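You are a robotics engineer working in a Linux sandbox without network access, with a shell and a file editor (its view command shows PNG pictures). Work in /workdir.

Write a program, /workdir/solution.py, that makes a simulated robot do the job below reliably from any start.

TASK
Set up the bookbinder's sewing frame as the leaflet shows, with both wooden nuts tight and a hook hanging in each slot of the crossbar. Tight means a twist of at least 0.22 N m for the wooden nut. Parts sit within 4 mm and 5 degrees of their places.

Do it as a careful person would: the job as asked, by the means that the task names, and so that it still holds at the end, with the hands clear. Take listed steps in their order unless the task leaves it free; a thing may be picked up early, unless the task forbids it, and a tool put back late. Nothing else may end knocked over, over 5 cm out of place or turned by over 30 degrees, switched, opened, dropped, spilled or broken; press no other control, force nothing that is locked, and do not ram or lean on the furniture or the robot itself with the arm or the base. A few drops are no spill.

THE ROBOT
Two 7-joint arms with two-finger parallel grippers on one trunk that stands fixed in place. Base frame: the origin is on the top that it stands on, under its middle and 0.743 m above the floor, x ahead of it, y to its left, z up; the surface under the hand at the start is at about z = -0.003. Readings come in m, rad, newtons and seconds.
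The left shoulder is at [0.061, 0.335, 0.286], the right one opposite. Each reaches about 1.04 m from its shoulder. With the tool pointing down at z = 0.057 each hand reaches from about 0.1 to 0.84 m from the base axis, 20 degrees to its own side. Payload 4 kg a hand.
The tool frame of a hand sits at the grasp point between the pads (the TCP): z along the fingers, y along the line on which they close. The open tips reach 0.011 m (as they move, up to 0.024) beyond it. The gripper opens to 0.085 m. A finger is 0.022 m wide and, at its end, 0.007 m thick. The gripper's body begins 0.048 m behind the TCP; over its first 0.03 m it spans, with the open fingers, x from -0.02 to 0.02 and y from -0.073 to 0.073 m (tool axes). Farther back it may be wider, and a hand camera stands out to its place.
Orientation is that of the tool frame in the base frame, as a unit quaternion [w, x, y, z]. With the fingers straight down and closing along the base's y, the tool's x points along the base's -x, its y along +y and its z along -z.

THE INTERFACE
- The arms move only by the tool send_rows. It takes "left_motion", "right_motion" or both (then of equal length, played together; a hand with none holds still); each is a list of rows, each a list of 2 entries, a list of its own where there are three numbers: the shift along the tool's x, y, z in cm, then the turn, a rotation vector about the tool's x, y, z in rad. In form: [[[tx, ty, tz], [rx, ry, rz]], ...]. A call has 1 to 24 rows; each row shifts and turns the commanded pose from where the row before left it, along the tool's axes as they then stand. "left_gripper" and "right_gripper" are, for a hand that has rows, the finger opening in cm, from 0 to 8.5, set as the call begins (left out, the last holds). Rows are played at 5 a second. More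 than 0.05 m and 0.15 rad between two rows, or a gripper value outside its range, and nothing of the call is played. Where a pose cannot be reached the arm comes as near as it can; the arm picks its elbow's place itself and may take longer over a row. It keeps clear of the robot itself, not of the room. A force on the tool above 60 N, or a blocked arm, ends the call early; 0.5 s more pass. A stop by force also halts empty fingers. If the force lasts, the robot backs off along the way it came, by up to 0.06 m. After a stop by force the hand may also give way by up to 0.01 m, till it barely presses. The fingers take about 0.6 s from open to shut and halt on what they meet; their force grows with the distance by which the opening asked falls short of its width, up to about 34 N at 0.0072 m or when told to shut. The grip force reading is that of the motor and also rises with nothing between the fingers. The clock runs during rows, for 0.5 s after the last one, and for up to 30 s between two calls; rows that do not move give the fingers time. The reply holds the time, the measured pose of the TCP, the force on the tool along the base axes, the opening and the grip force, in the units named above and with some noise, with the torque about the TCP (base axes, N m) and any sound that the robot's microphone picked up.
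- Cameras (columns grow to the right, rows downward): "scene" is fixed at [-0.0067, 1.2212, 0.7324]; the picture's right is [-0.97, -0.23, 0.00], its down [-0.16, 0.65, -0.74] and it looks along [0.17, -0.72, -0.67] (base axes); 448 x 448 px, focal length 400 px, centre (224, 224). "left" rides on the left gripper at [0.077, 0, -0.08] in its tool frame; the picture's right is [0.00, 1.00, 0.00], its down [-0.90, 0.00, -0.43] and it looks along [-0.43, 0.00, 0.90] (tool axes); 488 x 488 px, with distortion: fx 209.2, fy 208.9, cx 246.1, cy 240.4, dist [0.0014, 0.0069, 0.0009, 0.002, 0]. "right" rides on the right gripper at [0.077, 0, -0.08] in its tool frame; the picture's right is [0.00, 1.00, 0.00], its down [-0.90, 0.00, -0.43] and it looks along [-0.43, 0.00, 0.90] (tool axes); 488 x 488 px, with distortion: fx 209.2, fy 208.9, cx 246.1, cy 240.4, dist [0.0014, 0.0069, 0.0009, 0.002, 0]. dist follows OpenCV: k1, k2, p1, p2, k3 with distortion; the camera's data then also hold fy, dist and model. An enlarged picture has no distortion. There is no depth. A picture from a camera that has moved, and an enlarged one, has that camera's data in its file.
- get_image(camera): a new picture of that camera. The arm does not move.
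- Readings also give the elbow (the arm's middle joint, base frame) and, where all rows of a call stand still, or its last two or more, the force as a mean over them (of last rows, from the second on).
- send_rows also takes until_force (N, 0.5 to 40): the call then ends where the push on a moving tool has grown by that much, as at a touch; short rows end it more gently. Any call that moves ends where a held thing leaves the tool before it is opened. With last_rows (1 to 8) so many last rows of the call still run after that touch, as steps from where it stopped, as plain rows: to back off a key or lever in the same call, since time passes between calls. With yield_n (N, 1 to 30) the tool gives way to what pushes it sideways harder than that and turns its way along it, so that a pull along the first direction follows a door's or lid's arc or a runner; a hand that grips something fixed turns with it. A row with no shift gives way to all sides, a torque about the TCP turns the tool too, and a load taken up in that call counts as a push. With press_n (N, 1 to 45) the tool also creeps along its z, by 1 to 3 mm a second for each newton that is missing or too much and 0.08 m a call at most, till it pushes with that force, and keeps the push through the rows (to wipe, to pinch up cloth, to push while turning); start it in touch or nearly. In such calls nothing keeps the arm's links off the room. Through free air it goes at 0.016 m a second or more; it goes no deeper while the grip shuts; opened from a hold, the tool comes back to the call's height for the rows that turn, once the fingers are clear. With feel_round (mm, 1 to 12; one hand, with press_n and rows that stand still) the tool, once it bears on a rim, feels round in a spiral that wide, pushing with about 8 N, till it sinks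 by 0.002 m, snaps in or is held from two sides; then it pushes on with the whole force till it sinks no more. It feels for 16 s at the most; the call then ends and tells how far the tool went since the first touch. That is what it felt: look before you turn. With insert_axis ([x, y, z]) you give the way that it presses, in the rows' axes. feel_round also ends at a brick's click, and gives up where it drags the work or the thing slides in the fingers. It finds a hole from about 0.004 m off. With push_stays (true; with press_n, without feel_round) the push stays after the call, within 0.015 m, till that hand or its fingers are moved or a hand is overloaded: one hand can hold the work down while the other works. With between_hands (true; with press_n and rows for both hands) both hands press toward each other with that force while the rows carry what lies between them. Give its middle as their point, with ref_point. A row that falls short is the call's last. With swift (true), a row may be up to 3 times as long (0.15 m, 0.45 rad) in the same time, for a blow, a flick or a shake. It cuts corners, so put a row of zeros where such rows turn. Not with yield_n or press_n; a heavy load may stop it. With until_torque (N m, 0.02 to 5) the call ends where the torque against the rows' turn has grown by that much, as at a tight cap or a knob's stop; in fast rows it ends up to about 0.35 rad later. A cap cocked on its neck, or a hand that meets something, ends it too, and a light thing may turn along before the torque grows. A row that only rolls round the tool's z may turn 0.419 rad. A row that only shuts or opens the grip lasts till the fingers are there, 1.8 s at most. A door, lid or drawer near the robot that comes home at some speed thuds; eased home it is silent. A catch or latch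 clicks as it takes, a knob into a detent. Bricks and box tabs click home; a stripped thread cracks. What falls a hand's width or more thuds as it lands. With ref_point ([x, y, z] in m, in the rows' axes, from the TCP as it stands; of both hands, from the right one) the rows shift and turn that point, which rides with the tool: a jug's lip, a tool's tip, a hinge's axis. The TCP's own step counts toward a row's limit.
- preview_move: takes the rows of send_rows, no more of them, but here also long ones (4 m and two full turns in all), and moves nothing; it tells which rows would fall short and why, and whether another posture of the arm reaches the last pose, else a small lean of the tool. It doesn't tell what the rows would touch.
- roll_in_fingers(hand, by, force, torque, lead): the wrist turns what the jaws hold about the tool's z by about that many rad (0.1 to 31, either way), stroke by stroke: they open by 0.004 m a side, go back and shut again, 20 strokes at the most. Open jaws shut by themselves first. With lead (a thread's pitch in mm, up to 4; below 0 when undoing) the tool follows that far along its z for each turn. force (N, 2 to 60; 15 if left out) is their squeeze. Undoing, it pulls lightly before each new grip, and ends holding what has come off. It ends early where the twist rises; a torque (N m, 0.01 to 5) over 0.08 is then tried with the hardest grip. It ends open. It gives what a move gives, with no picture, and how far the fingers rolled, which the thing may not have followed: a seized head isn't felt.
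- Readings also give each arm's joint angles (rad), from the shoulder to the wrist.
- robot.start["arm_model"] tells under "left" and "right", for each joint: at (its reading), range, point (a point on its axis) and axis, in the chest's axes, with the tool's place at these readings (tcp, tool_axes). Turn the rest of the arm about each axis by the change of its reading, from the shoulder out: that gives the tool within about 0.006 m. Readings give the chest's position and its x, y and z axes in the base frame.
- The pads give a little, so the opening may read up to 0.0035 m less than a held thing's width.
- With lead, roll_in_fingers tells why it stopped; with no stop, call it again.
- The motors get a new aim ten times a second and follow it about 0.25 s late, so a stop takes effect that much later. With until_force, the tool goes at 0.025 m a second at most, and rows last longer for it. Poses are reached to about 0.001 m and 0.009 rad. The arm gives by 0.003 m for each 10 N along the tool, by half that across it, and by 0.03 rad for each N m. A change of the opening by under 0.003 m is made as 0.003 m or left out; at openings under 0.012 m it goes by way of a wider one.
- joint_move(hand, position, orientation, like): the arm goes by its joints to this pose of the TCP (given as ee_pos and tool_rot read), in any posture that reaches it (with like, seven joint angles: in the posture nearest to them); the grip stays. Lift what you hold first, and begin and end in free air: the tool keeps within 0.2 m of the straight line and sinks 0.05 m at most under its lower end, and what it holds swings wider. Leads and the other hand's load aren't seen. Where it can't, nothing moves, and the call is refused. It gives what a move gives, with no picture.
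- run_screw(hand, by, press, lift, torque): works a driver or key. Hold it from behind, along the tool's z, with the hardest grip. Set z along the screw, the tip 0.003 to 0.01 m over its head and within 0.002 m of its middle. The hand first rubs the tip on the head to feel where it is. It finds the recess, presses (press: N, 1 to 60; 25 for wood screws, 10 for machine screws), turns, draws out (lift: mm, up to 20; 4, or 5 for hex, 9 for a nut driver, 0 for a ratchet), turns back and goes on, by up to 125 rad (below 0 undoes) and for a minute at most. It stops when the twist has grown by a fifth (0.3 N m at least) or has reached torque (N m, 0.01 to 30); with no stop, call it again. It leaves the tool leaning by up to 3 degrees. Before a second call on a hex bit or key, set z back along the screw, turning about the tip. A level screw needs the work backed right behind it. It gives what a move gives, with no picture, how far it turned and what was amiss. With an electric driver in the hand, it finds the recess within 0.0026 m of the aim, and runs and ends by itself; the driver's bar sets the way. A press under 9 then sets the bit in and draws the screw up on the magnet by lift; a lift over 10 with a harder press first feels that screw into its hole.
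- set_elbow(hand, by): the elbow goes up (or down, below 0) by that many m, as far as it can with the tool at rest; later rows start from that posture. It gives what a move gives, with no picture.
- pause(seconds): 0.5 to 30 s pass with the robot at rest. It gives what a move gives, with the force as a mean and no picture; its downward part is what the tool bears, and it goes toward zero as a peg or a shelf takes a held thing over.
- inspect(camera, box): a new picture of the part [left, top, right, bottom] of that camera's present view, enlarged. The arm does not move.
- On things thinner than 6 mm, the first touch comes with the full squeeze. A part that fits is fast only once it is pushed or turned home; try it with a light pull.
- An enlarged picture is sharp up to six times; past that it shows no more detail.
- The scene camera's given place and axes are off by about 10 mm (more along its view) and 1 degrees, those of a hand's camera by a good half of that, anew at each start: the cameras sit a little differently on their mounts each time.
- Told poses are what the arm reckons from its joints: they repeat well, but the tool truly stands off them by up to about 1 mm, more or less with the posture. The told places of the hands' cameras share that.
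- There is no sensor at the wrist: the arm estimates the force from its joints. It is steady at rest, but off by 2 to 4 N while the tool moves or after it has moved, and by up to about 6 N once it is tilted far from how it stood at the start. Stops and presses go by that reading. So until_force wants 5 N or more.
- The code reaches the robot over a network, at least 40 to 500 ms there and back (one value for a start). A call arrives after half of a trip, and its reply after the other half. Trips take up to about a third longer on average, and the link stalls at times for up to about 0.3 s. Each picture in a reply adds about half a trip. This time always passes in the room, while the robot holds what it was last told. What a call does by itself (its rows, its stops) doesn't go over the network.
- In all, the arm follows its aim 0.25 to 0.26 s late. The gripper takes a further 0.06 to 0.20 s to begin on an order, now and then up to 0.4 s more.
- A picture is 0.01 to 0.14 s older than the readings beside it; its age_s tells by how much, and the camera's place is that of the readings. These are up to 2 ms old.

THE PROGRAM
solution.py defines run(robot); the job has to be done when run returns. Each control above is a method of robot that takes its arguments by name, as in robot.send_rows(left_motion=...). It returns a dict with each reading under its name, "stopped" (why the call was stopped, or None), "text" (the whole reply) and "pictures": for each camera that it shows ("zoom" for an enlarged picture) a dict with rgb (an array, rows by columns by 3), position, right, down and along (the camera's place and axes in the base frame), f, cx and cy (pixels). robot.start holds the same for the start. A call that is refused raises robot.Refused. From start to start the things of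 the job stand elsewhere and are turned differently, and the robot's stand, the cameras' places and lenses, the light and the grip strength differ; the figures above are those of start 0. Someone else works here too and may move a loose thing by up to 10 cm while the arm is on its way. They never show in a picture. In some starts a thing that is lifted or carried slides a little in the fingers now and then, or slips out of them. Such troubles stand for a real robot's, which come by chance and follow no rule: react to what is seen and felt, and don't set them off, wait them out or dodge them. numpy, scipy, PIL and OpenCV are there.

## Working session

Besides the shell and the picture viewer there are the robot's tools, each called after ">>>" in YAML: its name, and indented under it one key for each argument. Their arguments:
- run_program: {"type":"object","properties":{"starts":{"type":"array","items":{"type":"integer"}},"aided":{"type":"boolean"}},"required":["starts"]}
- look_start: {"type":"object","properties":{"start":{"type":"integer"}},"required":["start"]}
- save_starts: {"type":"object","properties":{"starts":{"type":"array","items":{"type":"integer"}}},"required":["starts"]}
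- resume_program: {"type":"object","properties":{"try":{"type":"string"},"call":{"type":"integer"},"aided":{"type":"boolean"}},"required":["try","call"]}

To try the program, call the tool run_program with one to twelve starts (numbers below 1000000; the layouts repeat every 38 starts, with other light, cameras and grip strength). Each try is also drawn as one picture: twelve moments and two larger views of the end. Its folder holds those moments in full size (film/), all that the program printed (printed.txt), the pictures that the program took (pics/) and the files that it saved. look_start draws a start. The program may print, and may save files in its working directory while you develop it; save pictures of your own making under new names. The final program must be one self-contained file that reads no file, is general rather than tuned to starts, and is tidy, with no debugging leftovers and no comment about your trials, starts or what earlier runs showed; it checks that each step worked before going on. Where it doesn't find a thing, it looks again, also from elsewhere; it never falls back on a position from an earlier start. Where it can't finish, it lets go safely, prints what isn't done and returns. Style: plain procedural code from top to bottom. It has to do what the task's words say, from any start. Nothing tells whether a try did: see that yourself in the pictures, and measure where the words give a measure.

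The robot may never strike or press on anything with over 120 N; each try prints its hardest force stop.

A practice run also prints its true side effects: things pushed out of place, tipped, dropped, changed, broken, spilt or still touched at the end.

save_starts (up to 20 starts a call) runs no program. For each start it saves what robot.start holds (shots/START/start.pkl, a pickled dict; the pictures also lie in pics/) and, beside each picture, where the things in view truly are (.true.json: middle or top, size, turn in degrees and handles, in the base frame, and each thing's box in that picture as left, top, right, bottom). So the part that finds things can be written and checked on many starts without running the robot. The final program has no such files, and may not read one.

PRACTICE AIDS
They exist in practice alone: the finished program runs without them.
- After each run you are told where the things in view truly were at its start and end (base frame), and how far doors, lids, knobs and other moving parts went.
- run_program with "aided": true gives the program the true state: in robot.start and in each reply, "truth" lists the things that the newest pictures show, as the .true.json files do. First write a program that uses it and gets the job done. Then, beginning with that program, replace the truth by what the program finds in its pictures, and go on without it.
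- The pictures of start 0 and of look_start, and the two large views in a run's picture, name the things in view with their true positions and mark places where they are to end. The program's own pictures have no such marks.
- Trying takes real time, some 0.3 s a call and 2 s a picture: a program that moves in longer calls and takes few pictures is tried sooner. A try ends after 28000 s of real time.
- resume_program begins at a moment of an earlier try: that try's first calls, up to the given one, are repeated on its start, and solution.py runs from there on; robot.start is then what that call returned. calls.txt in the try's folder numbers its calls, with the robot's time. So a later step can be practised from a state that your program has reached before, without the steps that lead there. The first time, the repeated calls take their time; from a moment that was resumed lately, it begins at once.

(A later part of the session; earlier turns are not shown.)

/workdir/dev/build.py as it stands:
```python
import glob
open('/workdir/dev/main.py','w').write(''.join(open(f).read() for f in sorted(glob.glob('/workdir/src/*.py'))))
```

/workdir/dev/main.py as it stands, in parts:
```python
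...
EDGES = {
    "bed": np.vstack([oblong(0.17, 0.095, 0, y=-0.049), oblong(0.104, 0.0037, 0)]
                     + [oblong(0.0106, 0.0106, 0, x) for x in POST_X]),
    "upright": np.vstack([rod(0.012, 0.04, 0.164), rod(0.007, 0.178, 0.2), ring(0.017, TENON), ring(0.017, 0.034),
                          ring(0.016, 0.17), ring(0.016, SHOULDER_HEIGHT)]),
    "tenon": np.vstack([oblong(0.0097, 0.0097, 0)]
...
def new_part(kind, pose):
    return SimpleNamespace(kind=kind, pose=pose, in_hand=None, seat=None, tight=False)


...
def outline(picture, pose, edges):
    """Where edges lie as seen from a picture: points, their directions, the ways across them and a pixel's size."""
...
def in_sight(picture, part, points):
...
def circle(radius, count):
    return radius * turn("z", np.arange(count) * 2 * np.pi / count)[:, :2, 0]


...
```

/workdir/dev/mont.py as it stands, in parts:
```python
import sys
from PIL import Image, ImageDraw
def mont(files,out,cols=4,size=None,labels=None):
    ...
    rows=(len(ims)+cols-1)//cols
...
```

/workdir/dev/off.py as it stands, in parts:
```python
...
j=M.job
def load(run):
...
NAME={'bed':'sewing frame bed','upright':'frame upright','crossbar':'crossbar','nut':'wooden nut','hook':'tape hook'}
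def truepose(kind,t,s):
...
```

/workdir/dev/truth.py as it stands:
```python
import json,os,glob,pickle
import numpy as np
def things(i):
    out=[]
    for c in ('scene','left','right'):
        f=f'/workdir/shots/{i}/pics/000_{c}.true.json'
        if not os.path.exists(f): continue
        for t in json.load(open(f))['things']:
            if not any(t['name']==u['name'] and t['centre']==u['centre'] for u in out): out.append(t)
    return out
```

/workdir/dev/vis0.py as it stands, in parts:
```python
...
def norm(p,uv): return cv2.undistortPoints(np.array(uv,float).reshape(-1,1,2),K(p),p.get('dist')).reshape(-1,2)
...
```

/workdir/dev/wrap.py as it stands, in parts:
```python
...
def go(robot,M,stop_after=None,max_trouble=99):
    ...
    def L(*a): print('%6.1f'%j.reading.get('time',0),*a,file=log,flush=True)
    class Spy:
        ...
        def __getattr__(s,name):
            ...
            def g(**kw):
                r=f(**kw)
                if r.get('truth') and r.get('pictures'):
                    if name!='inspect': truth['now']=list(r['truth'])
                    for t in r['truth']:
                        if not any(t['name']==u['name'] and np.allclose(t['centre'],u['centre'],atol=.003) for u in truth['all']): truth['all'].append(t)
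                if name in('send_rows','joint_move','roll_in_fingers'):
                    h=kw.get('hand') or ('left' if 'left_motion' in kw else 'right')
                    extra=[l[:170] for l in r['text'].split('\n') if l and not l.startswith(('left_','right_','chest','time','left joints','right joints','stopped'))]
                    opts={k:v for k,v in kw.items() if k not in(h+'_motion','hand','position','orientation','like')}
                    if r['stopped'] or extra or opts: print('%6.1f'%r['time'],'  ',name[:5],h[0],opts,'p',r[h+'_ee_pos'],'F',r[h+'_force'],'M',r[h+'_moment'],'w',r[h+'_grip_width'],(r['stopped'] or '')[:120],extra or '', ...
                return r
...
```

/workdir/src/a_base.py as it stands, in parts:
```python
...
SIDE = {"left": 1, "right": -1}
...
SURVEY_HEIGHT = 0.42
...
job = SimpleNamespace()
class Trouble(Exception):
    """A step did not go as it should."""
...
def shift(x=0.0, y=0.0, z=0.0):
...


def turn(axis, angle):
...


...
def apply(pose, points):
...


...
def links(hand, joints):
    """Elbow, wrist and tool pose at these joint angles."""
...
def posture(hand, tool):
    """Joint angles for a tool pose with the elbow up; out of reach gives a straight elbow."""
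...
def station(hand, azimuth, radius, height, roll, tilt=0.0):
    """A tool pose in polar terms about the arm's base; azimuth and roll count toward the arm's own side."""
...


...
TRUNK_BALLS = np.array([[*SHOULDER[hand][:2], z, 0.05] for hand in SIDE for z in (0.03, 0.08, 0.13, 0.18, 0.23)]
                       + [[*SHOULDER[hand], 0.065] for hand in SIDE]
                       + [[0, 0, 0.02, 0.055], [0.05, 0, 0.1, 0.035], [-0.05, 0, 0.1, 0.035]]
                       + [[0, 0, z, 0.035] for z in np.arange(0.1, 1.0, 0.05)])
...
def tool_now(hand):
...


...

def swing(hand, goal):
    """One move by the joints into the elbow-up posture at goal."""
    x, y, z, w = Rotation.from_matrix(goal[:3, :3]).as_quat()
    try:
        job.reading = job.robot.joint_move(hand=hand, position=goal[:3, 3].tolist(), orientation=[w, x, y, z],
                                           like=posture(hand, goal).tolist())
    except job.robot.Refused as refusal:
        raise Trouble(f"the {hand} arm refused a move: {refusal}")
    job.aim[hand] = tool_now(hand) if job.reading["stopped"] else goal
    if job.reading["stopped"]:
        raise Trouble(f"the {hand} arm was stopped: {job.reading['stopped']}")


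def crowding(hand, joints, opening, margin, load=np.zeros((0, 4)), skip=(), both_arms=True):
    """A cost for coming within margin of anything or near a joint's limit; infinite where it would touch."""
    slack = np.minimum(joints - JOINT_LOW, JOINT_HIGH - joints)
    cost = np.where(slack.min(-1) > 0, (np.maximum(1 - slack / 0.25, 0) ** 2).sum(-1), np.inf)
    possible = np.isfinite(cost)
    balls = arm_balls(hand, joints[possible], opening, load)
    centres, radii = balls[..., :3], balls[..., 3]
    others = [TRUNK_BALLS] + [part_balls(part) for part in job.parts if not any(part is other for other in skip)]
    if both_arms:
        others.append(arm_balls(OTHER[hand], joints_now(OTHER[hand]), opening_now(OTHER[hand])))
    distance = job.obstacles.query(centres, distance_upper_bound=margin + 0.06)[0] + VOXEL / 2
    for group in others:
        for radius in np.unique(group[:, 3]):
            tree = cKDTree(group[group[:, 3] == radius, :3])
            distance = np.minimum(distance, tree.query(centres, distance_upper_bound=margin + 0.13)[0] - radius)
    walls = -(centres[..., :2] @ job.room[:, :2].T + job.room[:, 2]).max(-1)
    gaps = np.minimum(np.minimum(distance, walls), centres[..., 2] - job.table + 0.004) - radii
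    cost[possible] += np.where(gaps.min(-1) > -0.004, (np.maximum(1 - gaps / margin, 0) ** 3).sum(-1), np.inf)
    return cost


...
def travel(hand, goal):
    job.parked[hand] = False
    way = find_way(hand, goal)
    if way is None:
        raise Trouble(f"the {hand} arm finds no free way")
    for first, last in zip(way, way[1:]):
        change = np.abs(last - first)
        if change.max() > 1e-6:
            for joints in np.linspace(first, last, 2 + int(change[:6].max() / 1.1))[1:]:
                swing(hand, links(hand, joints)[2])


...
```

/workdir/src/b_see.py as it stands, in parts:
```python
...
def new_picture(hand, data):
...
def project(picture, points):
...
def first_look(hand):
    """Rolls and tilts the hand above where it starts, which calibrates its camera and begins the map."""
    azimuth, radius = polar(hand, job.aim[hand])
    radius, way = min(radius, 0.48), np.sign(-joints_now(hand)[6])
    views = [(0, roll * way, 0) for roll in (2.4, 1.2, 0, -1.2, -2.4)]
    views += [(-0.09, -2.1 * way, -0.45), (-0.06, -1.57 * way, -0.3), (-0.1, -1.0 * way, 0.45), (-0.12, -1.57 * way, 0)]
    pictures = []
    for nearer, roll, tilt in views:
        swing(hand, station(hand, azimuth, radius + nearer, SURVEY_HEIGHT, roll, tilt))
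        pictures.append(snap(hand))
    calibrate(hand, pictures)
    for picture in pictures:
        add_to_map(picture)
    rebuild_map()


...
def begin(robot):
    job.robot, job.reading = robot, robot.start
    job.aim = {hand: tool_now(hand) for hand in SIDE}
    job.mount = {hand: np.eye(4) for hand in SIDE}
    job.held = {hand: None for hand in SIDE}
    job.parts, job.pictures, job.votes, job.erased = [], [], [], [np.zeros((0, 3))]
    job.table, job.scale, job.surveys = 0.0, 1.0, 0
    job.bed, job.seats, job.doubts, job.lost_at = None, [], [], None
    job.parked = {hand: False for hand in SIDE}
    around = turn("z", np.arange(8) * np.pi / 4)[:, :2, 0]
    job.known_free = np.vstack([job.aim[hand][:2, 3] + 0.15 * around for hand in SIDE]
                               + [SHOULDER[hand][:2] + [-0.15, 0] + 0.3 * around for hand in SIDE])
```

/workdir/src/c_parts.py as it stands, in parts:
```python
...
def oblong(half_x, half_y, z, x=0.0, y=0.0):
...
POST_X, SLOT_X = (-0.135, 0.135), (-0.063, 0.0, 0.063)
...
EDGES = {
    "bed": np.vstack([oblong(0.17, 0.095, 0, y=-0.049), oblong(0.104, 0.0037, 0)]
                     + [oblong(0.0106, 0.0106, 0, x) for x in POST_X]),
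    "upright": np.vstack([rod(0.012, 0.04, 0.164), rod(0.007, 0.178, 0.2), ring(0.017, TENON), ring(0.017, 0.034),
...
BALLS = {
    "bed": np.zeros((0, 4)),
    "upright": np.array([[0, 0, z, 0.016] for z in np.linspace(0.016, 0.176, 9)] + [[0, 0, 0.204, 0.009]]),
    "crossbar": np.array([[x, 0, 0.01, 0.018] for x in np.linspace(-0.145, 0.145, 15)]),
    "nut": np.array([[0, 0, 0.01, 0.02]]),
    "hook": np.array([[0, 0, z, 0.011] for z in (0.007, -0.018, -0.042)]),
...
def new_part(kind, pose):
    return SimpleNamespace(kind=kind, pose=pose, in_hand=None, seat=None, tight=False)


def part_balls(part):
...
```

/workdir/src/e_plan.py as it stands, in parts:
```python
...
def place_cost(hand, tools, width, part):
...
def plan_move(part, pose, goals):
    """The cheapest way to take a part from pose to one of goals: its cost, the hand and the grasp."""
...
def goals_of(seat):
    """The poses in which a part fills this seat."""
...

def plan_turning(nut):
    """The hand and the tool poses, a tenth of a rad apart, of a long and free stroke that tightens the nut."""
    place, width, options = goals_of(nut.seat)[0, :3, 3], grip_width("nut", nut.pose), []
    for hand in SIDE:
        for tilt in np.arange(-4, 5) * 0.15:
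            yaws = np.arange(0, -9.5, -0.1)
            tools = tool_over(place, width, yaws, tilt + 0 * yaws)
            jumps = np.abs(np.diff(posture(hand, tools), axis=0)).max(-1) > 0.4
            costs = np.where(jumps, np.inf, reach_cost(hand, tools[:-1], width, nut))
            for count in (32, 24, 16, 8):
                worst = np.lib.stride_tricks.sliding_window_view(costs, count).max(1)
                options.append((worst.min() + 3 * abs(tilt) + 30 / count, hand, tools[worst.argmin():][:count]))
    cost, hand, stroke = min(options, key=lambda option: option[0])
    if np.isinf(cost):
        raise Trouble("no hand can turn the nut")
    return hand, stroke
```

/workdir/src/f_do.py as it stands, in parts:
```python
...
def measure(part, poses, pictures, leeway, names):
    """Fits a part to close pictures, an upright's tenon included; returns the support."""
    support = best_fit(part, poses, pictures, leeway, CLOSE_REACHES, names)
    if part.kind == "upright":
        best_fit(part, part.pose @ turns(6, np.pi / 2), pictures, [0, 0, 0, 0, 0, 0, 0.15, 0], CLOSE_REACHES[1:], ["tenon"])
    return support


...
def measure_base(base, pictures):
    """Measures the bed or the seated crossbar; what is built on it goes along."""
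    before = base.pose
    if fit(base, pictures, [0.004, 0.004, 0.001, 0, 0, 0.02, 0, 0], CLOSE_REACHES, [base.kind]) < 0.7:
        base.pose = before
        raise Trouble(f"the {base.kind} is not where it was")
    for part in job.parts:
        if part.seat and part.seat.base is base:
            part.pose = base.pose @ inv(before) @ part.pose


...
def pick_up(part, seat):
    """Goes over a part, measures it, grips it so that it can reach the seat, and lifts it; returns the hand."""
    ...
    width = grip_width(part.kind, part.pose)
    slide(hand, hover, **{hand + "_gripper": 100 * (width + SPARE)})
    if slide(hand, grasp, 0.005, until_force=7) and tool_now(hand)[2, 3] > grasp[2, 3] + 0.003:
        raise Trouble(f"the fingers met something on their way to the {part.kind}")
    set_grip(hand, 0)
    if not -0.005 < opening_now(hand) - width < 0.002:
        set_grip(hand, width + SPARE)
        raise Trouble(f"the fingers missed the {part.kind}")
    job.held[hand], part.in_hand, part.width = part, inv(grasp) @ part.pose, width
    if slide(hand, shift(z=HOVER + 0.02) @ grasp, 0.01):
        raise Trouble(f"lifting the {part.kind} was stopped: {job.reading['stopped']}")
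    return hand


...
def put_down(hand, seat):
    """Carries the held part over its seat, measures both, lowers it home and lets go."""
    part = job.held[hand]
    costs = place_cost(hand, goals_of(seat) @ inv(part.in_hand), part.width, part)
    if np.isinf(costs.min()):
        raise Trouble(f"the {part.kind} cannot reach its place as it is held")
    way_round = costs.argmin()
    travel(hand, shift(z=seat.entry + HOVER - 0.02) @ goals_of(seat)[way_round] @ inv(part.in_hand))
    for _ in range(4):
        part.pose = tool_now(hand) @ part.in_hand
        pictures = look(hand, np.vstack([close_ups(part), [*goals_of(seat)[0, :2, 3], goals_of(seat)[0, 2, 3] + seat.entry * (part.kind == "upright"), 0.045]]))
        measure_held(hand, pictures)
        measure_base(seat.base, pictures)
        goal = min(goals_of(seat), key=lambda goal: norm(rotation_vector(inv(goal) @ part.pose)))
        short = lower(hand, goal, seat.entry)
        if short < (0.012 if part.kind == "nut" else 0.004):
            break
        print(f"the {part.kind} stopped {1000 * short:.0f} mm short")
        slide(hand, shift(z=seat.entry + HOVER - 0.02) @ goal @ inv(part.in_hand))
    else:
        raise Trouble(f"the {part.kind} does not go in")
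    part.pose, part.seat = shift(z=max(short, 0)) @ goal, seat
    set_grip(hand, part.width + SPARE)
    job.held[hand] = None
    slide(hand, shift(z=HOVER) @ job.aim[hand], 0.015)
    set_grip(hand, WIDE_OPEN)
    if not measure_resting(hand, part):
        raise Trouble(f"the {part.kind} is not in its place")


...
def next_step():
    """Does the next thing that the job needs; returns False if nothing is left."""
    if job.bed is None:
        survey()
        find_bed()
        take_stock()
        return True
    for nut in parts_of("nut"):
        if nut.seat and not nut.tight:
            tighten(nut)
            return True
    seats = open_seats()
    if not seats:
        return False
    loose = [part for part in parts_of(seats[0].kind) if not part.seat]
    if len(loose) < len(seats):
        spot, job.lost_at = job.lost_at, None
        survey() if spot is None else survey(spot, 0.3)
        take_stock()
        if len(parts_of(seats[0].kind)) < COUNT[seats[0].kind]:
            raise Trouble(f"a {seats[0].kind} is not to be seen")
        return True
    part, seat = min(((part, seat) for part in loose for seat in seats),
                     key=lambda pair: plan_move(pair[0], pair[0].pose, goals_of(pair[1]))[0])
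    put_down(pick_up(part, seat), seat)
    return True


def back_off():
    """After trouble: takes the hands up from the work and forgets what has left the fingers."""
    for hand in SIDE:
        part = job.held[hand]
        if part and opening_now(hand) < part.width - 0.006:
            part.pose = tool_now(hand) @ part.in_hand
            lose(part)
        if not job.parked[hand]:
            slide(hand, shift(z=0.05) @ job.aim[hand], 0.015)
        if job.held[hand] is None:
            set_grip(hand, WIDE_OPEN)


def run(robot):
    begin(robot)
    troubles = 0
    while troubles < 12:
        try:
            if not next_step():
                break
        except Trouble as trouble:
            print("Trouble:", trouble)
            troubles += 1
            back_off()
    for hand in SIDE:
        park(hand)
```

```bash
cd /workdir; cut -c1-230 runs/015_start4/log.txt; grep -v "^ *[0-9.]* *send_" runs/015_start23/log.txt | tail -n +10 | cut -c1-200
```

```text
   0.0 > survey
 117.1 stock scale 1.0725 table -4.0 bed at [451. 341.  14.] err [ 0.3 -0.5 -0.8] yaw 0.5 tilt 0.0/0
 117.1   found crossbar at [783. 540.   8.] err [0.8 1.8 0.8] yaw 0.3 tilt 0.0/0
 117.1   found upright at [570. 759. 111.] err [-0.7  0.5  1. ] yaw -11.0 tilt 0.0/0
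 117.1   found upright at [463. 723. 111.] err [-0.5  0.5  1. ] yaw 22.0 tilt 0.0/0
 117.1   found nut at [601. 623.   8.] err [ 0.1  1.2 -1.6] yaw 0.0 tilt 0.0/0
 117.1   found nut at [412. 607.  10.] err [ 0.2  1.  -0. ] yaw -0.0 tilt 0.0/0
 117.1   found hook at [256. 204.  59.] err [ 1.1 -0.6  1.9] yaw -1.0 tilt 0.0/0
 117.1   found hook at [226. 155.  59.] err [1.8 0.5 1.7] yaw 1.6 tilt 0.0/0
 117.1   found hook at [192. 104.  54.] err [-0.6  0.2 -2.8] yaw 1.1 tilt 0.0/0
 117.1 > pick_up upright upright
 154.7 rest upright sup 0.89 moved [ 0.4  0.6 -0.6] at [463. 723. 110.] err [-0.1  1.1  0.4] yaw 10.5 tilt 0.0/0
 158.1    send_ l {'left_gripper': 3.101476803574552} p [0.4651, 0.7179, 0.285] F [0.3, -1.6, -1.7] M [0.34, 0.29, -0.2] w 0.0308  
 162.0    send_ l {'until_force': 7} p [0.4644, 0.7184, 0.2151] F [-0.4, -1.2, -1.5] M [0.15, 0.02, 0.09] w 0.0308  
 163.2    send_ l {'left_gripper': 0} p [0.4646, 0.7183, 0.2156] F [-0.4, -1.2, -1.1] M [0.16, 0.0, 0.09] w 0.0144  
 166.0 < pick_up left tilt -26
 166.0 > put_down left upright
 180.3 held upright sup 0.90 moved [ 0.2 -0.4 -0.5] at [513. 201. 196.] err [ 0.3  0.8 -0.3] yaw 1.0 tilt 0.5/0
 180.3 base bed sup 0.91 moved [-1.7 -1.6 -4.5] at [450. 340.  10.] err [-1.3 -2.2 -5.3] yaw 0.3 tilt 0.0/0
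 180.3 > lower left  
 190.7    send_ l {'until_force': 6} p [0.5124, 0.2038, 0.2242] F [-0.7, -0.2, -0.5] M [-0.13, 0.1, 0.03] w 0.0144 stopped in row 12 (left hand): the force on the tool changed by as much as was asked; the commanded pose now lies o
 190.7 < lower short 4.9
 193.5 held upright sup 0.86 moved [-0.   0.9 -0.2] at [511. 199. 192.] err [-0.  -0.  -0.3] yaw 1.3 tilt 0.4/1
 193.5 base bed sup 0.94 moved [ 0.3 -0.8 -2.3] at [450. 339.   7.] err [-1.  -3.1 -7.6] yaw 0.3 tilt 0.0/0
 193.5 > lower left  
 203.6    send_ l {'until_force': 6} p [0.5118, 0.2008, 0.2242] F [-0.9, 1.6, -0.5] M [-0.28, -0.02, 0.16] w 0.0144 stopped in row 11 (left hand): the force on the tool changed by as much as was asked; the commanded pose now lies 
 203.6 < lower short 7.0
 206.5 held upright sup 0.88 moved [-0.1  2.5  0.2] at [510. 199. 190.] err [0.4 0.  0.2] yaw 0.6 tilt 1.2/1
 206.5 base bed sup 1.00 moved [ 0.  -0.6 -1. ] at [450. 338.   6.] err [-1.  -3.7 -8.6] yaw 0.3 tilt 0.0/0
 206.5 > lower left  
 216.5    send_ l {'until_force': 6} p [0.512, 0.2009, 0.2242] F [-0.8, 0.7, -0.9] M [-0.13, 0.03, 0.05] w 0.0144 stopped in row 11 (left hand): the force on the tool changed by as much as was asked; the commanded pose now lies on
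 216.5 < lower short 8.1
 219.3 held upright sup 0.87 moved [0.3 3.5 0.5] at [511. 199. 189.] err [ 0.3 -0.   1. ] yaw 0.9 tilt 0.8/1
 219.3 base bed sup 0.99 moved [-0.2 -0.1 -0.3] at [450. 338.   6.] err [-1.2 -3.7 -8.9] yaw 0.3 tilt 0.0/0
 219.3 > lower left  
 229.3    send_ l {'until_force': 6} p [0.5119, 0.2028, 0.224] F [-1.4, -0.3, -0.8] M [0.1, 0.01, 0.0] w 0.0144 stopped in row 11 (left hand): the force on the tool changed by as much as was asked; the commanded pose now lies on t
 229.3 < lower short 8.9
 230.7 !! put_down the upright does not go in
 233.4    send_ r {'right_gripper': 8.5} p [0.3568, -0.2851, 0.42] F [-0.7, 0.7, -0.9] M [-0.29, -0.15, 0.07] w 0.0853  
 233.4 > pick_up upright upright
 238.4 held upright sup 0.22 moved [ 3.9  8.9 -0.6] at [516. 208. 188.] err [  4.5   5.8 -69.6] yaw 23.9 tilt 0.8/2
 238.4 !! pick_up the upright is not where it was
 243.4    send_ l {'left_gripper': 8.5} p [0.5116, 0.2043, 0.414] F [-1.7, -3.2, -1.5] M [0.19, -0.37, -0.17] w 0.0853  ['heard: thud']
 244.4    send_ r {'right_gripper': 8.5} p [0.3568, -0.2851, 0.42] F [-0.7, 0.9, -1.0] M [-0.32, -0.15, 0.08] w 0.0853  
 244.4 > survey  
 279.8 stock scale 1.0725 table -4.0 bed at [450. 338.   6.] err [-1.2 -3.7 -8.9] yaw 0.3 tilt 0.0/0
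 279.8   found upright at [ 81. -80.  17.] err [-348.4 -210.3  -15.2] yaw 1.0 tilt 90.0/104
 279.8 > pick_up upright upright
 296.9 rest upright sup 0.86 moved [ 0.9 -0.2 -0.7] at [571. 758. 110.] err [0.2 0.4 0.3] yaw -14.9 tilt 0.0/0
 300.2    send_ l {'left_gripper': 3.101476803574552} p [0.5662, 0.7617, 0.285] F [-1.5, -1.5, 2.1] M [0.31, -0.08, 0.13] w 0.0308  
 304.1    send_ l {'until_force': 7} p [0.5669, 0.7614, 0.2147] F [2.8, -1.0, -0.5] M [0.14, 0.17, 0.01] w 0.0308  
 305.5    send_ l {'left_gripper': 0} p [0.5669, 0.7615, 0.2152] F [2.7, -1.0, -0.4] M [0.16, 0.15, 0.03] w 0.014  
 308.3 < pick_up left tilt -26
 308.3 > put_down left upright
 308.3 !! put_down the left arm refused a move: it found no way there; nothing moved
 308.3 end; real 417 s, cpu 110 s
 121.0   found hook at [237. 170.  45.] err [ 0.1  1.  -2.5] yaw -0.1 tilt 0.0/0
 121.0 > pick_up upright upright
 158.5 rest upright sup 0.84 moved [ 0.1  0.5 -0.7] at [479. 542.  94.] err [-0.5  0.6 -0.9] yaw -0.1 tilt 0.0/0
 168.4 < pick_up left tilt -26
 168.4 > put_down left upright
 172.8 held upright sup 0.90 moved [ 0.6 -0.1  0.2] at [437. 448. 177.] err [ 0.2 -0.1 -1.1] yaw 0.3 tilt 0.0/0
 172.8 base bed sup 0.82 moved [-0.   1.3 -2.2] at [444. 313.   7.] err [-0.4  1.2 -3.1] yaw 0.0 tilt 0.0/0
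 172.8 > lower left  
 180.9 < lower short 2.5
 186.4 rest upright sup 0.91 moved [ 1.  -0.3 -0.8] at [437. 450. 101.] err [ 0.2  0.7 -1.6] yaw -30.4 tilt 0.0/0
 186.4 > pick_up upright upright
 192.0 rest upright sup 0.87 moved [ 0.3  0.7 -0.7] at [591. 524.  94.] err [-0.   0.3 -1.4] yaw 2.2 tilt 0.0/0
 201.9 < pick_up left tilt -26
 201.9 > put_down left upright
 216.8 held upright sup 0.84 moved [-0.2 -0.8  0.6] at [536. 213. 175.] err [ 0.   0.1 -0.4] yaw 0.7 tilt 0.5/0
 216.8 base bed sup 0.92 moved [ 2.8 -3.  -3.8] at [446. 310.   3.] err [ 2.3 -1.6 -6.9] yaw -0.2 tilt 0.0/0
 216.8 > lower left  
 225.1 < lower short 6.5
 227.5 held upright sup 0.77 moved [-1.7  2.5  0.3] at [538. 211. 171.] err [-0.3 -0.1 -0. ] yaw 0.4 tilt 0.9/1
 227.5 base bed sup 0.97 moved [ 0.5  0.  -1.8] at [447. 310.   1.] err [ 2.8 -1.6 -8.7] yaw -0.2 tilt 0.0/0
 227.5 > lower left  
 233.9 < lower short 32.9
 236.0 held upright sup 0.80 moved [-3.1  1.1  0.1] at [538. 210. 169.] err [-0.4  0.2 -0.9] yaw 0.7 tilt 1.0/1
 236.0 base bed sup 0.98 moved [ 0.4 -0.4 -0.6] at [447. 310.   1.] err [ 3.2 -2.  -9.3] yaw -0.2 tilt 0.0/0
 236.0 > lower left  
 242.5 < lower short 32.6
 244.6 held upright sup 0.82 moved [-3.4  2.6  0.5] at [537. 210. 169.] err [-0.5 -0.6 -1. ] yaw 0.8 tilt 1.7/2
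 244.6 base bed sup 0.98 moved [ 0.1 -0.  -0.3] at [447. 310.   0.] err [ 3.3 -2.  -9.6] yaw -0.2 tilt 0.0/0
 244.6 > lower left  
 250.9 < lower short 33.5
 252.0 !! put_down the upright does not go in
 254.2 > pick_up upright upright
 258.5 held upright sup 0.34 moved [-3.  -0.3  0.9] at [535. 210. 170.] err [  0.6  -2.6 -71.1] yaw 21.0 tilt 1.7/5
 258.5 !! pick_up the upright is not where it was
 263.1 > survey  
 299.3 stock scale 0.9537 table -7.1 bed at [447. 310.   0.] err [ 3.3 -2.  -9.6] yaw -0.2 tilt 0.0/0
 299.3   found upright at [ 130. -136.    1.] err [-407.7 -346.9 -169.6] yaw 19.9 tilt 90.0/1
 299.3 > pick_up upright upright
 299.3 !! pick_up no grasp takes the upright to its place
 299.3 end; real 415 s, cpu 120 s
```

```bash
cd /workdir; cat >> dev/off.py <<'E'

def recs(run): return pickle.load(open(f'/workdir/runs/{run}/fits.pkl','rb'))
def setup(r):
    class R: start=r['pictures'][0][2]
    M.begin(R); j.mount=r['mount']; j.scale=r['scale']; j.table=r['table']; j.parts=[M.new_part(k,p) for k,p in r['others']]; pics=[]
    for h,d,rd in r['pictures']:
        j.reading=rd; p=M.new_picture(h,d); p.rgb=d['rgb']; pics.append(p)
    return M.new_part(r['kind'],r['before']),pics
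def true_of(r):
    ts=[t for t in r['truth'] if t['name']==NAME[r['kind']]]
    return min((truepose(r['kind'],t,r['scale']) for t in ts),key=lambda P:np.linalg.norm(P[:3,3]-r['after'][:3,3])) if ts else None
def draw(p,part,names,k=1.5,crop=None):
    im=cv2.resize(p.rgb,None,fx=k,fy=k,interpolation=cv2.INTER_CUBIC); E=np.vstack([M.EDGES[n] for n in names]); X=M.outline(p,part.pose,E)[0]; seen=M.in_sight(p,part,X)
    for u,s in zip((M.project(p,X)+.5)*k-.5,seen):
        if s: cv2.circle(im,(int(u[0]*16),int(u[1]*16)),18,(0,255,255),-1,cv2.LINE_AA,4)
    return im
E
cat > /tmp/a.py <<'E'
import sys; sys.path.insert(0,'/workdir/dev')
from off import *
R=recs('015_start4'); ims=[]
r=R[2]; part,pics=setup(r); part.pose=true_of(r); ims+=[draw(pics[k],part,['bed']) for k in(0,3)]
r=R[1]; part,pics=setup(r); part.pose=r['after']; ims+=[draw(pics[k],part,['upright','tenon']) for k in(1,2)]
mont(ims,'/tmp/m.png',2)
E
python /tmp/a.py
```

```text
(no output)
```

View /tmp/m.png

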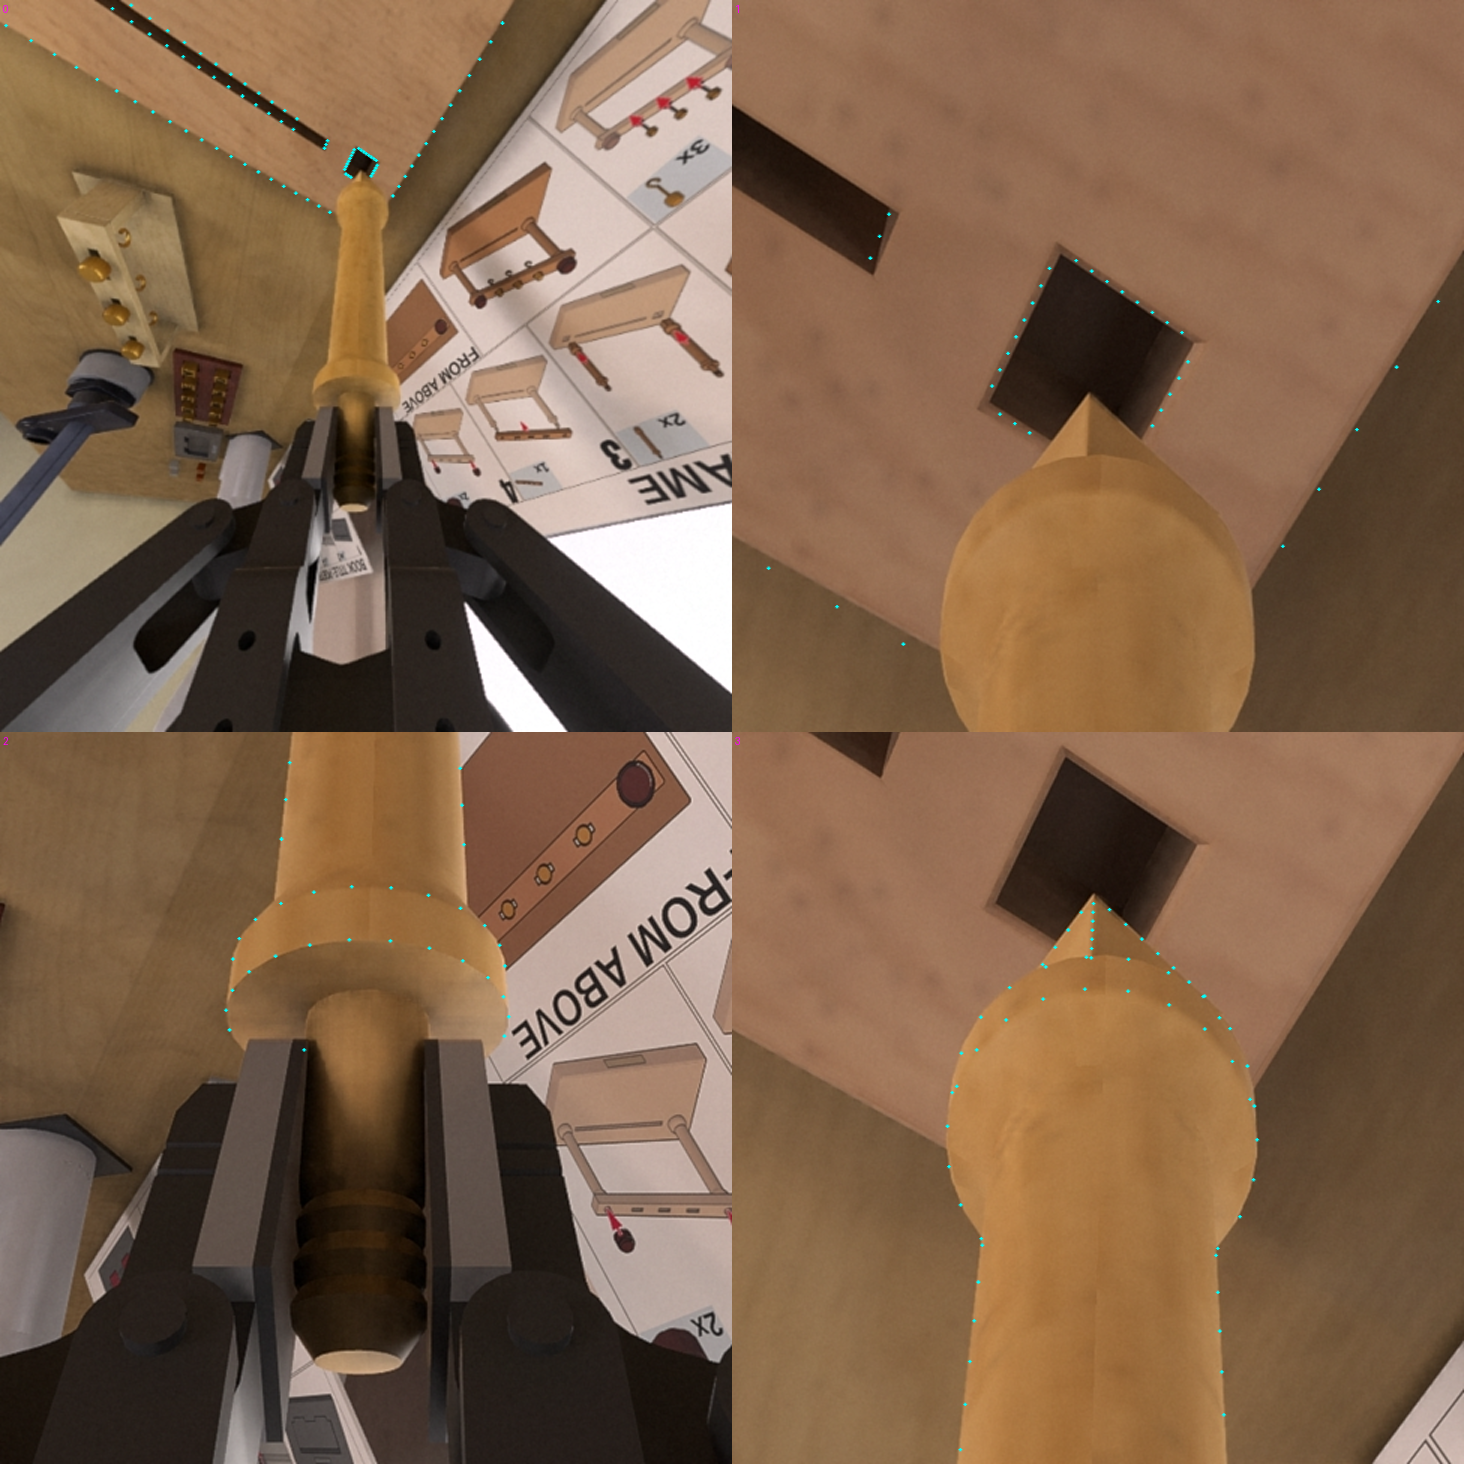

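```bash
cd /workdir; python - <<'E'
s=open('/workdir/src/c_parts.py').read()
s=s.replace('''    "bed": np.vstack([oblong(0.17, 0.095, 0, y=-0.049), oblong(0.104, 0.0037, 0)]
                     + [oblong(0.0106, 0.0106, 0, x) for x in POST_X]),''','''    "bed": np.vstack([oblong(0.1695, 0.0945, -0.0015, y=-0.049), oblong(0.104, 0.0037, -0.001)]
                     + [oblong(0.0102, 0.0102, -0.0012, x) for x in POST_X]),''')
s=s.replace("in_hand=None, seat=None, tight=False)","home=pose, in_hand=None, width=None, seat=None, tight=False)")
open('/workdir/src/c_parts.py','w').write(s)

s=open('/workdir/src/a_base.py').read()
old=s[s.index('def swing('):s.index('def crowding')]
new='''def swing(hand, joints, splits=3):
    """Moves by the joints into this posture; a move that the arm refuses is made in halves."""
    goal = links(hand, joints)[2]
    x, y, z, w = Rotation.from_matrix(goal[:3, :3]).as_quat()
    try:
        job.reading = job.robot.joint_move(hand=hand, position=goal[:3, 3].tolist(), orientation=[w, x, y, z], like=joints.tolist())
    except job.robot.Refused as refusal:
        if not splits:
            raise Trouble(f"the {hand} arm refused a move: {refusal}")
        for part_way in (posture(hand, job.aim[hand]) + joints) / 2, joints:
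            swing(hand, part_way, splits - 1)
        return
    job.aim[hand] = tool_now(hand) if job.reading["stopped"] else goal
    if job.reading["stopped"]:
        raise Trouble(f"the {hand} arm was stopped: {job.reading['stopped']}")


'''
s=s.replace(old,new).replace("swing(hand, links(hand, joints)[2])","swing(hand, joints)")
open('/workdir/src/a_base.py','w').write(s)
s=open('/workdir/src/b_see.py').read()
s=s.replace("swing(hand, station(hand, azimuth, radius + nearer, SURVEY_HEIGHT, roll, tilt))","swing(hand, posture(hand, station(hand, azimuth, radius + nearer, SURVEY_HEIGHT, roll, tilt)))")
open('/workdir/src/b_see.py','w').write(s)

s=open('/workdir/src/e_plan.py').read()
s=s.replace('''def plan_turning(nut):''','''def plan_for(part, seat):
    """The cost of taking a part to a seat, from where it rests or as it is held."""
    for hand in SIDE:
        if job.held[hand] is part:
            return place_cost(hand, goals_of(seat) @ inv(part.in_hand), part.width, part).min()
    return plan_move(part, part.pose, goals_of(seat))[0]


def spare_seat(part, seat):
    """A free place on the table where the part can be set down to be gripped in a way that reaches the seat."""
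    random = np.random.default_rng(job.troubles)
    spots = shift(*random.choice(job.ground.data, 1500).T) @ turn("z", random.uniform(0, 2 * np.pi, 1500))
    poses = spots @ shift(*-part.home[:2, 3]) @ part.home
    centres = apply(poses, BALLS[part.kind][:, :3] * job.scale)[..., :2]
    things = np.vstack([job.obstacles.data, TRUNK_BALLS[:, :3]] + [part_balls(other)[:, :3] for other in job.parts])
    free = ((cKDTree(things[:, :2]).query(centres)[0].min(1) > 0.07)
            & (job.ground.query(centres[:, :, None] + circle(0.05, 6))[0].max((1, 2)) < 0.015))
    spares = [SimpleNamespace(kind=part.kind, base=None, pose=pose, symmetry=1, entry=0.0) for pose in poses[free][:60]]
    costs = [plan_for(part, spare) + plan_move(part, spare.pose, goals_of(seat))[0] for spare in spares]
    if np.isinf(min(costs, default=np.inf)):
        raise Trouble(f"no grasp takes the {part.kind} to its place")
    return spares[np.argmin(costs)]


def plan_turning(nut):''')
open('/workdir/src/e_plan.py','w').write(s)

s=open('/workdir/src/f_do.py').read()
s=s.replace("[0.004, 0.004, 0.001, 0, 0, 0.02, 0, 0]","[0.004, 0.004, 0, 0, 0, 0.02, 0, 0]")
s=s.replace('''    if part.kind == "upright":
        best_fit''','''    if part.kind == "upright" and not part.seat:
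        best_fit''')
s=s.replace("job.held[hand], part.in_hand, part.width = part, inv(grasp) @ part.pose, width","job.held[hand], part.home, part.in_hand, part.width = part, part.pose, inv(grasp) @ part.pose, width")
s=s.replace('''        measure_base(seat.base, pictures)
''','''        if seat.base:
            measure_base(seat.base, pictures)
''')
s=s.replace("part.pose, part.seat = shift(z=max(short, 0)) @ goal, seat","part.pose, part.seat = shift(z=max(short, 0)) @ goal, seat if seat.base else None")
old=s[s.index('    part, seat = min(((part, seat)'):s.index('def back_off')]
new='''    hand = next((hand for hand in SIDE if job.held[hand]), None)
    cost, part, seat = min(((plan_for(part, seat), part, seat) for part in ([job.held[hand]] if hand else loose)
                            for seat in seats), key=lambda option: option[0])
    if np.isinf(cost):
        seat = spare_seat(part, seat)
    put_down(hand or pick_up(part, seat), seat)
    return True


'''
s=s.replace(old,new)
s=s.replace("    troubles = 0\n    while troubles < 12:","    while job.troubles < 12:").replace("            troubles += 1","            job.troubles += 1")
open('/workdir/src/f_do.py','w').write(s)
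s=open('/workdir/src/b_see.py').read()
s=s.replace("job.table, job.scale, job.surveys = 0.0, 1.0, 0","job.table, job.scale, job.surveys, job.troubles = 0.0, 1.0, 0, 0")
open('/workdir/src/b_see.py','w').write(s)

s=open('/workdir/dev/wrap.py').read()
s=s.replace("                r=f(**kw)\n","""                try: r=f(**kw)
                except robot.Refused as e:
                    h=kw.get('hand'); L('REFUSED',name,e,h and j.reading[h+'_joint angles'],np.round(kw.get('like',0),2).tolist()); raise
""")
s=s.replace("(r['stopped'] or '')[:120]","(r['stopped'] or '').replace('the force on the tool changed by as much as was asked','force')[:200]")
open('/workdir/dev/wrap.py','w').write(s)
E
python dev/build.py; python -c "
import sys; sys.path.insert(0,'dev'); import main"
```

```text
(no output)
```

>>> run_program:
  starts: [4,23,0]
  aided: true

```text
start 4: the program ran to its end; ended at 355 s after 199 calls; force stops 0; side effects: sf post0 is still touched; picture: runs/016_start4/film.png
truly, at the start (base frame, m): sewing frame bed middle [0.451, 0.342, 0.015], turned 133.0 degrees; frame upright middle [0.463, 0.722, 0.11], turned 68.0 degrees; frame upright middle [0.571, 0.758, 0.11], turned -169.0 degrees; crossbar middle [0.782, 0.538, 0.007], turned 51.0 degrees; tape hook middle [0.255, 0.205, 0.057], turned -122.0 degrees; tape hook middle [0.224, 0.155, 0.057], turned -122.0 degrees; tape hook middle [0.193, 0.104, 0.057], turned -122.0 degrees; wooden nut middle [0.412, 0.606, 0.01], turned -13.0 degrees; wooden nut middle [0.601, 0.622, 0.01], turned 80.0 degrees; hook stand middle [0.224, 0.155, 0.037], turned -122.0 degrees; leaflet middle [0.649, 0.044, 0.136], turned -135.0 degrees; letter o type middle [0.18, -0.05,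 0.013], turned -131.0 degrees; letter a type middle [0.142, -0.017, 0.013], turned -131.0 degrees; letter p type middle [0.151, -0.084, 0.013], turned -131.0 degrees; letter e type middle [0.113, -0.051, 0.013], turned -131.0 degrees; letter r type middle [0.121, -0.118, 0.013], turned -131.0 degrees
truly, at the end (base frame, m): sewing frame bed middle [0.45, 0.341, 0.015], turned 133.0 degrees; frame upright middle [0.511, 0.204, 0.196], turned -137.0 degrees; frame upright middle [0.571, 0.758, 0.11], turned -169.0 degrees; crossbar middle [0.782, 0.538, 0.007], turned 51.0 degrees; tape hook middle [0.255, 0.205, 0.057], turned -122.0 degrees; tape hook middle [0.224, 0.155, 0.057], turned -122.0 degrees; tape hook middle [0.193, 0.104, 0.057], turned -122.0 degrees; wooden nut middle [0.412, 0.606, 0.01], turned -13.0 degrees; wooden nut middle [0.601, 0.622, 0.01], turned 80.0 degrees; leaflet middle [0.649, 0.044, 0.136], turned -135.0 degrees; hook stand middle [0.224, 0.155, 0.037], turned -122.0 degrees; leaflet middle [0.171, -0.493, 0.136], turned -131.0 degrees
the upright stopped 13 mm short
the upright stopped 12 mm short
the upright stopped 13 mm short
the upright stopped 13 mm short
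Trouble: the upright does not go in
the upright stopped 15 mm short
the upright stopped 14 mm short
the upright stopped 15 mm short
the upright stopped 24 mm short
Trouble: the upright does not go in
the upright stopped 27 mm short
the upright stopped 15 mm short
the upright stopped 15 mm short
the upright stopped 15 mm short
Trouble: the upright does not go in
stopped by the wrapper

start 23: the program ran to its end; ended at 347 s after 176 calls; force stops 0; side effects: sf bar is still touched; picture: runs/016_start23/film.png
truly, at the start (base frame, m): sewing frame bed middle [0.444, 0.312, 0.01], turned -67.0 degrees; frame upright middle [0.48, 0.541, 0.095], turned 14.0 degrees; frame upright middle [0.591, 0.524, 0.095], turned -121.0 degrees; crossbar middle [0.655, 0.369, 0.003], turned -47.0 degrees; tape hook middle [0.237, 0.169, 0.048], turned -136.0 degrees; tape hook middle [0.199, 0.133, 0.048], turned -136.0 degrees; tape hook middle [0.161, 0.096, 0.048], turned -136.0 degrees; wooden nut middle [0.621, 0.62, 0.006], turned -162.0 degrees; wooden nut middle [0.727, 0.392, 0.006], turned -167.0 degrees; leaflet middle [0.608, -0.003, 0.117], turned -130.0 degrees; upright stand middle [0.717, 0.536, 0.009], turned -134.0 degrees; hook stand middle [0.199, 0.133, 0.03], turned -136.0 degrees; letter o type middle [0.167, -0.073, 0.012], turned -134.0 degrees; letter a type middle [0.128, -0.035, 0.012], turned -134.0 degrees; letter p type middle [0.133, -0.107, 0.012], turned -134.0 degrees; letter e type middle [0.095, -0.069, 0.012], turned -134.0 degrees
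truly, at the end (base frame, m): sewing frame bed middle [0.443, 0.311, 0.01], turned -67.0 degrees; frame upright middle [0.438, 0.449, 0.103], turned 22.0 degrees; frame upright middle [0.537, 0.211, 0.103], turned 113.0 degrees; crossbar middle [0.487, 0.329, 0.267], turned 113.0 degrees; tape hook middle [0.237, 0.169, 0.048], turned -136.0 degrees; tape hook middle [0.199, 0.133, 0.048], turned -136.0 degrees; tape hook middle [0.161, 0.096, 0.048], turned -136.0 degrees; wooden nut middle [0.621, 0.62, 0.006], turned -162.0 degrees; wooden nut middle [0.727, 0.392, 0.006], turned -167.0 degrees; leaflet middle [0.608, -0.003, 0.117], turned -130.0 degrees; upright stand middle [0.717, 0.536, 0.009], turned -134.0 degrees; hook stand middle [0.199, 0.133, 0.03], turned -136.0 degrees
the upright stopped 7 mm short
the upright stopped 24 mm short
Trouble: the fingers missed the crossbar
Trouble: the crossbar is not where it was
Trouble: the bed is not where it was
stopped by the wrapper

start 0: the program ran to its end; ended at 272 s after 144 calls; force stops 0; side effects: sf bar is still touched; picture: runs/016_start0/film.png
truly, at the start (base frame, m): sewing frame bed middle [0.341, 0.372, 0.014], turned 169.0 degrees; frame upright middle [0.312, 0.546, 0.102], turned 53.0 degrees; frame upright middle [0.07, 0.58, 0.102], turned 114.0 degrees; crossbar middle [0.37, 0.646, 0.007], turned -4.0 degrees; tape hook middle [0.181, 0.187, 0.053], turned -103.0 degrees; tape hook middle [0.169, 0.134, 0.053], turned -103.0 degrees; tape hook middle [0.156, 0.081, 0.053], turned -103.0 degrees; wooden nut middle [0.195, 0.774, 0.009], turned 150.0 degrees; wooden nut middle [0.185, 0.896, 0.009], turned 32.0 degrees; letter o type middle [0.339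, -0.04, 0.014], turned -93.0 degrees; letter a type middle [0.289, -0.037, 0.014], turned -93.0 degrees; letter p type middle [0.337, -0.085, 0.014], turned -93.0 degrees; letter e type middle [0.286, -0.082, 0.014], turned -93.0 degrees; hook stand middle [0.169, 0.134, 0.035], turned -103.0 degrees; letter r type middle [0.334, -0.129, 0.014], turned -93.0 degrees; letter g type middle [0.284, -0.127, 0.014], turned -93.0 degrees
truly, at the end (base frame, m): sewing frame bed middle [0.341, 0.372, 0.014], turned 169.0 degrees; frame upright middle [0.2, 0.349, 0.11], turned 169.0 degrees; frame upright middle [0.463, 0.298, 0.11], turned -11.0 degrees; crossbar middle [0.332, 0.324, 0.276], turned 169.0 degrees; tape hook middle [0.181, 0.187, 0.053], turned -103.0 degrees; tape hook middle [0.169, 0.134, 0.053], turned -103.0 degrees; tape hook middle [0.156, 0.081, 0.053], turned -103.0 degrees; wooden nut middle [0.195, 0.774, 0.009], turned 150.0 degrees; wooden nut middle [0.185, 0.896, 0.009], turned 32.0 degrees; hook stand middle [0.169, 0.134, 0.035], turned -103.0 degrees; leaflet middle [0.656, 0.413, 0.135], turned -97.0 degrees; leaflet middle [0.603, -0.395, 0.135], turned -93.0 degrees; steel chase middle [0.29, -0.377, 0.006], turned -93.0 degrees
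Trouble: the bed is not where it was
Trouble: the bed is not where it was
Trouble: the bed is not where it was
stopped by the wrapper
```

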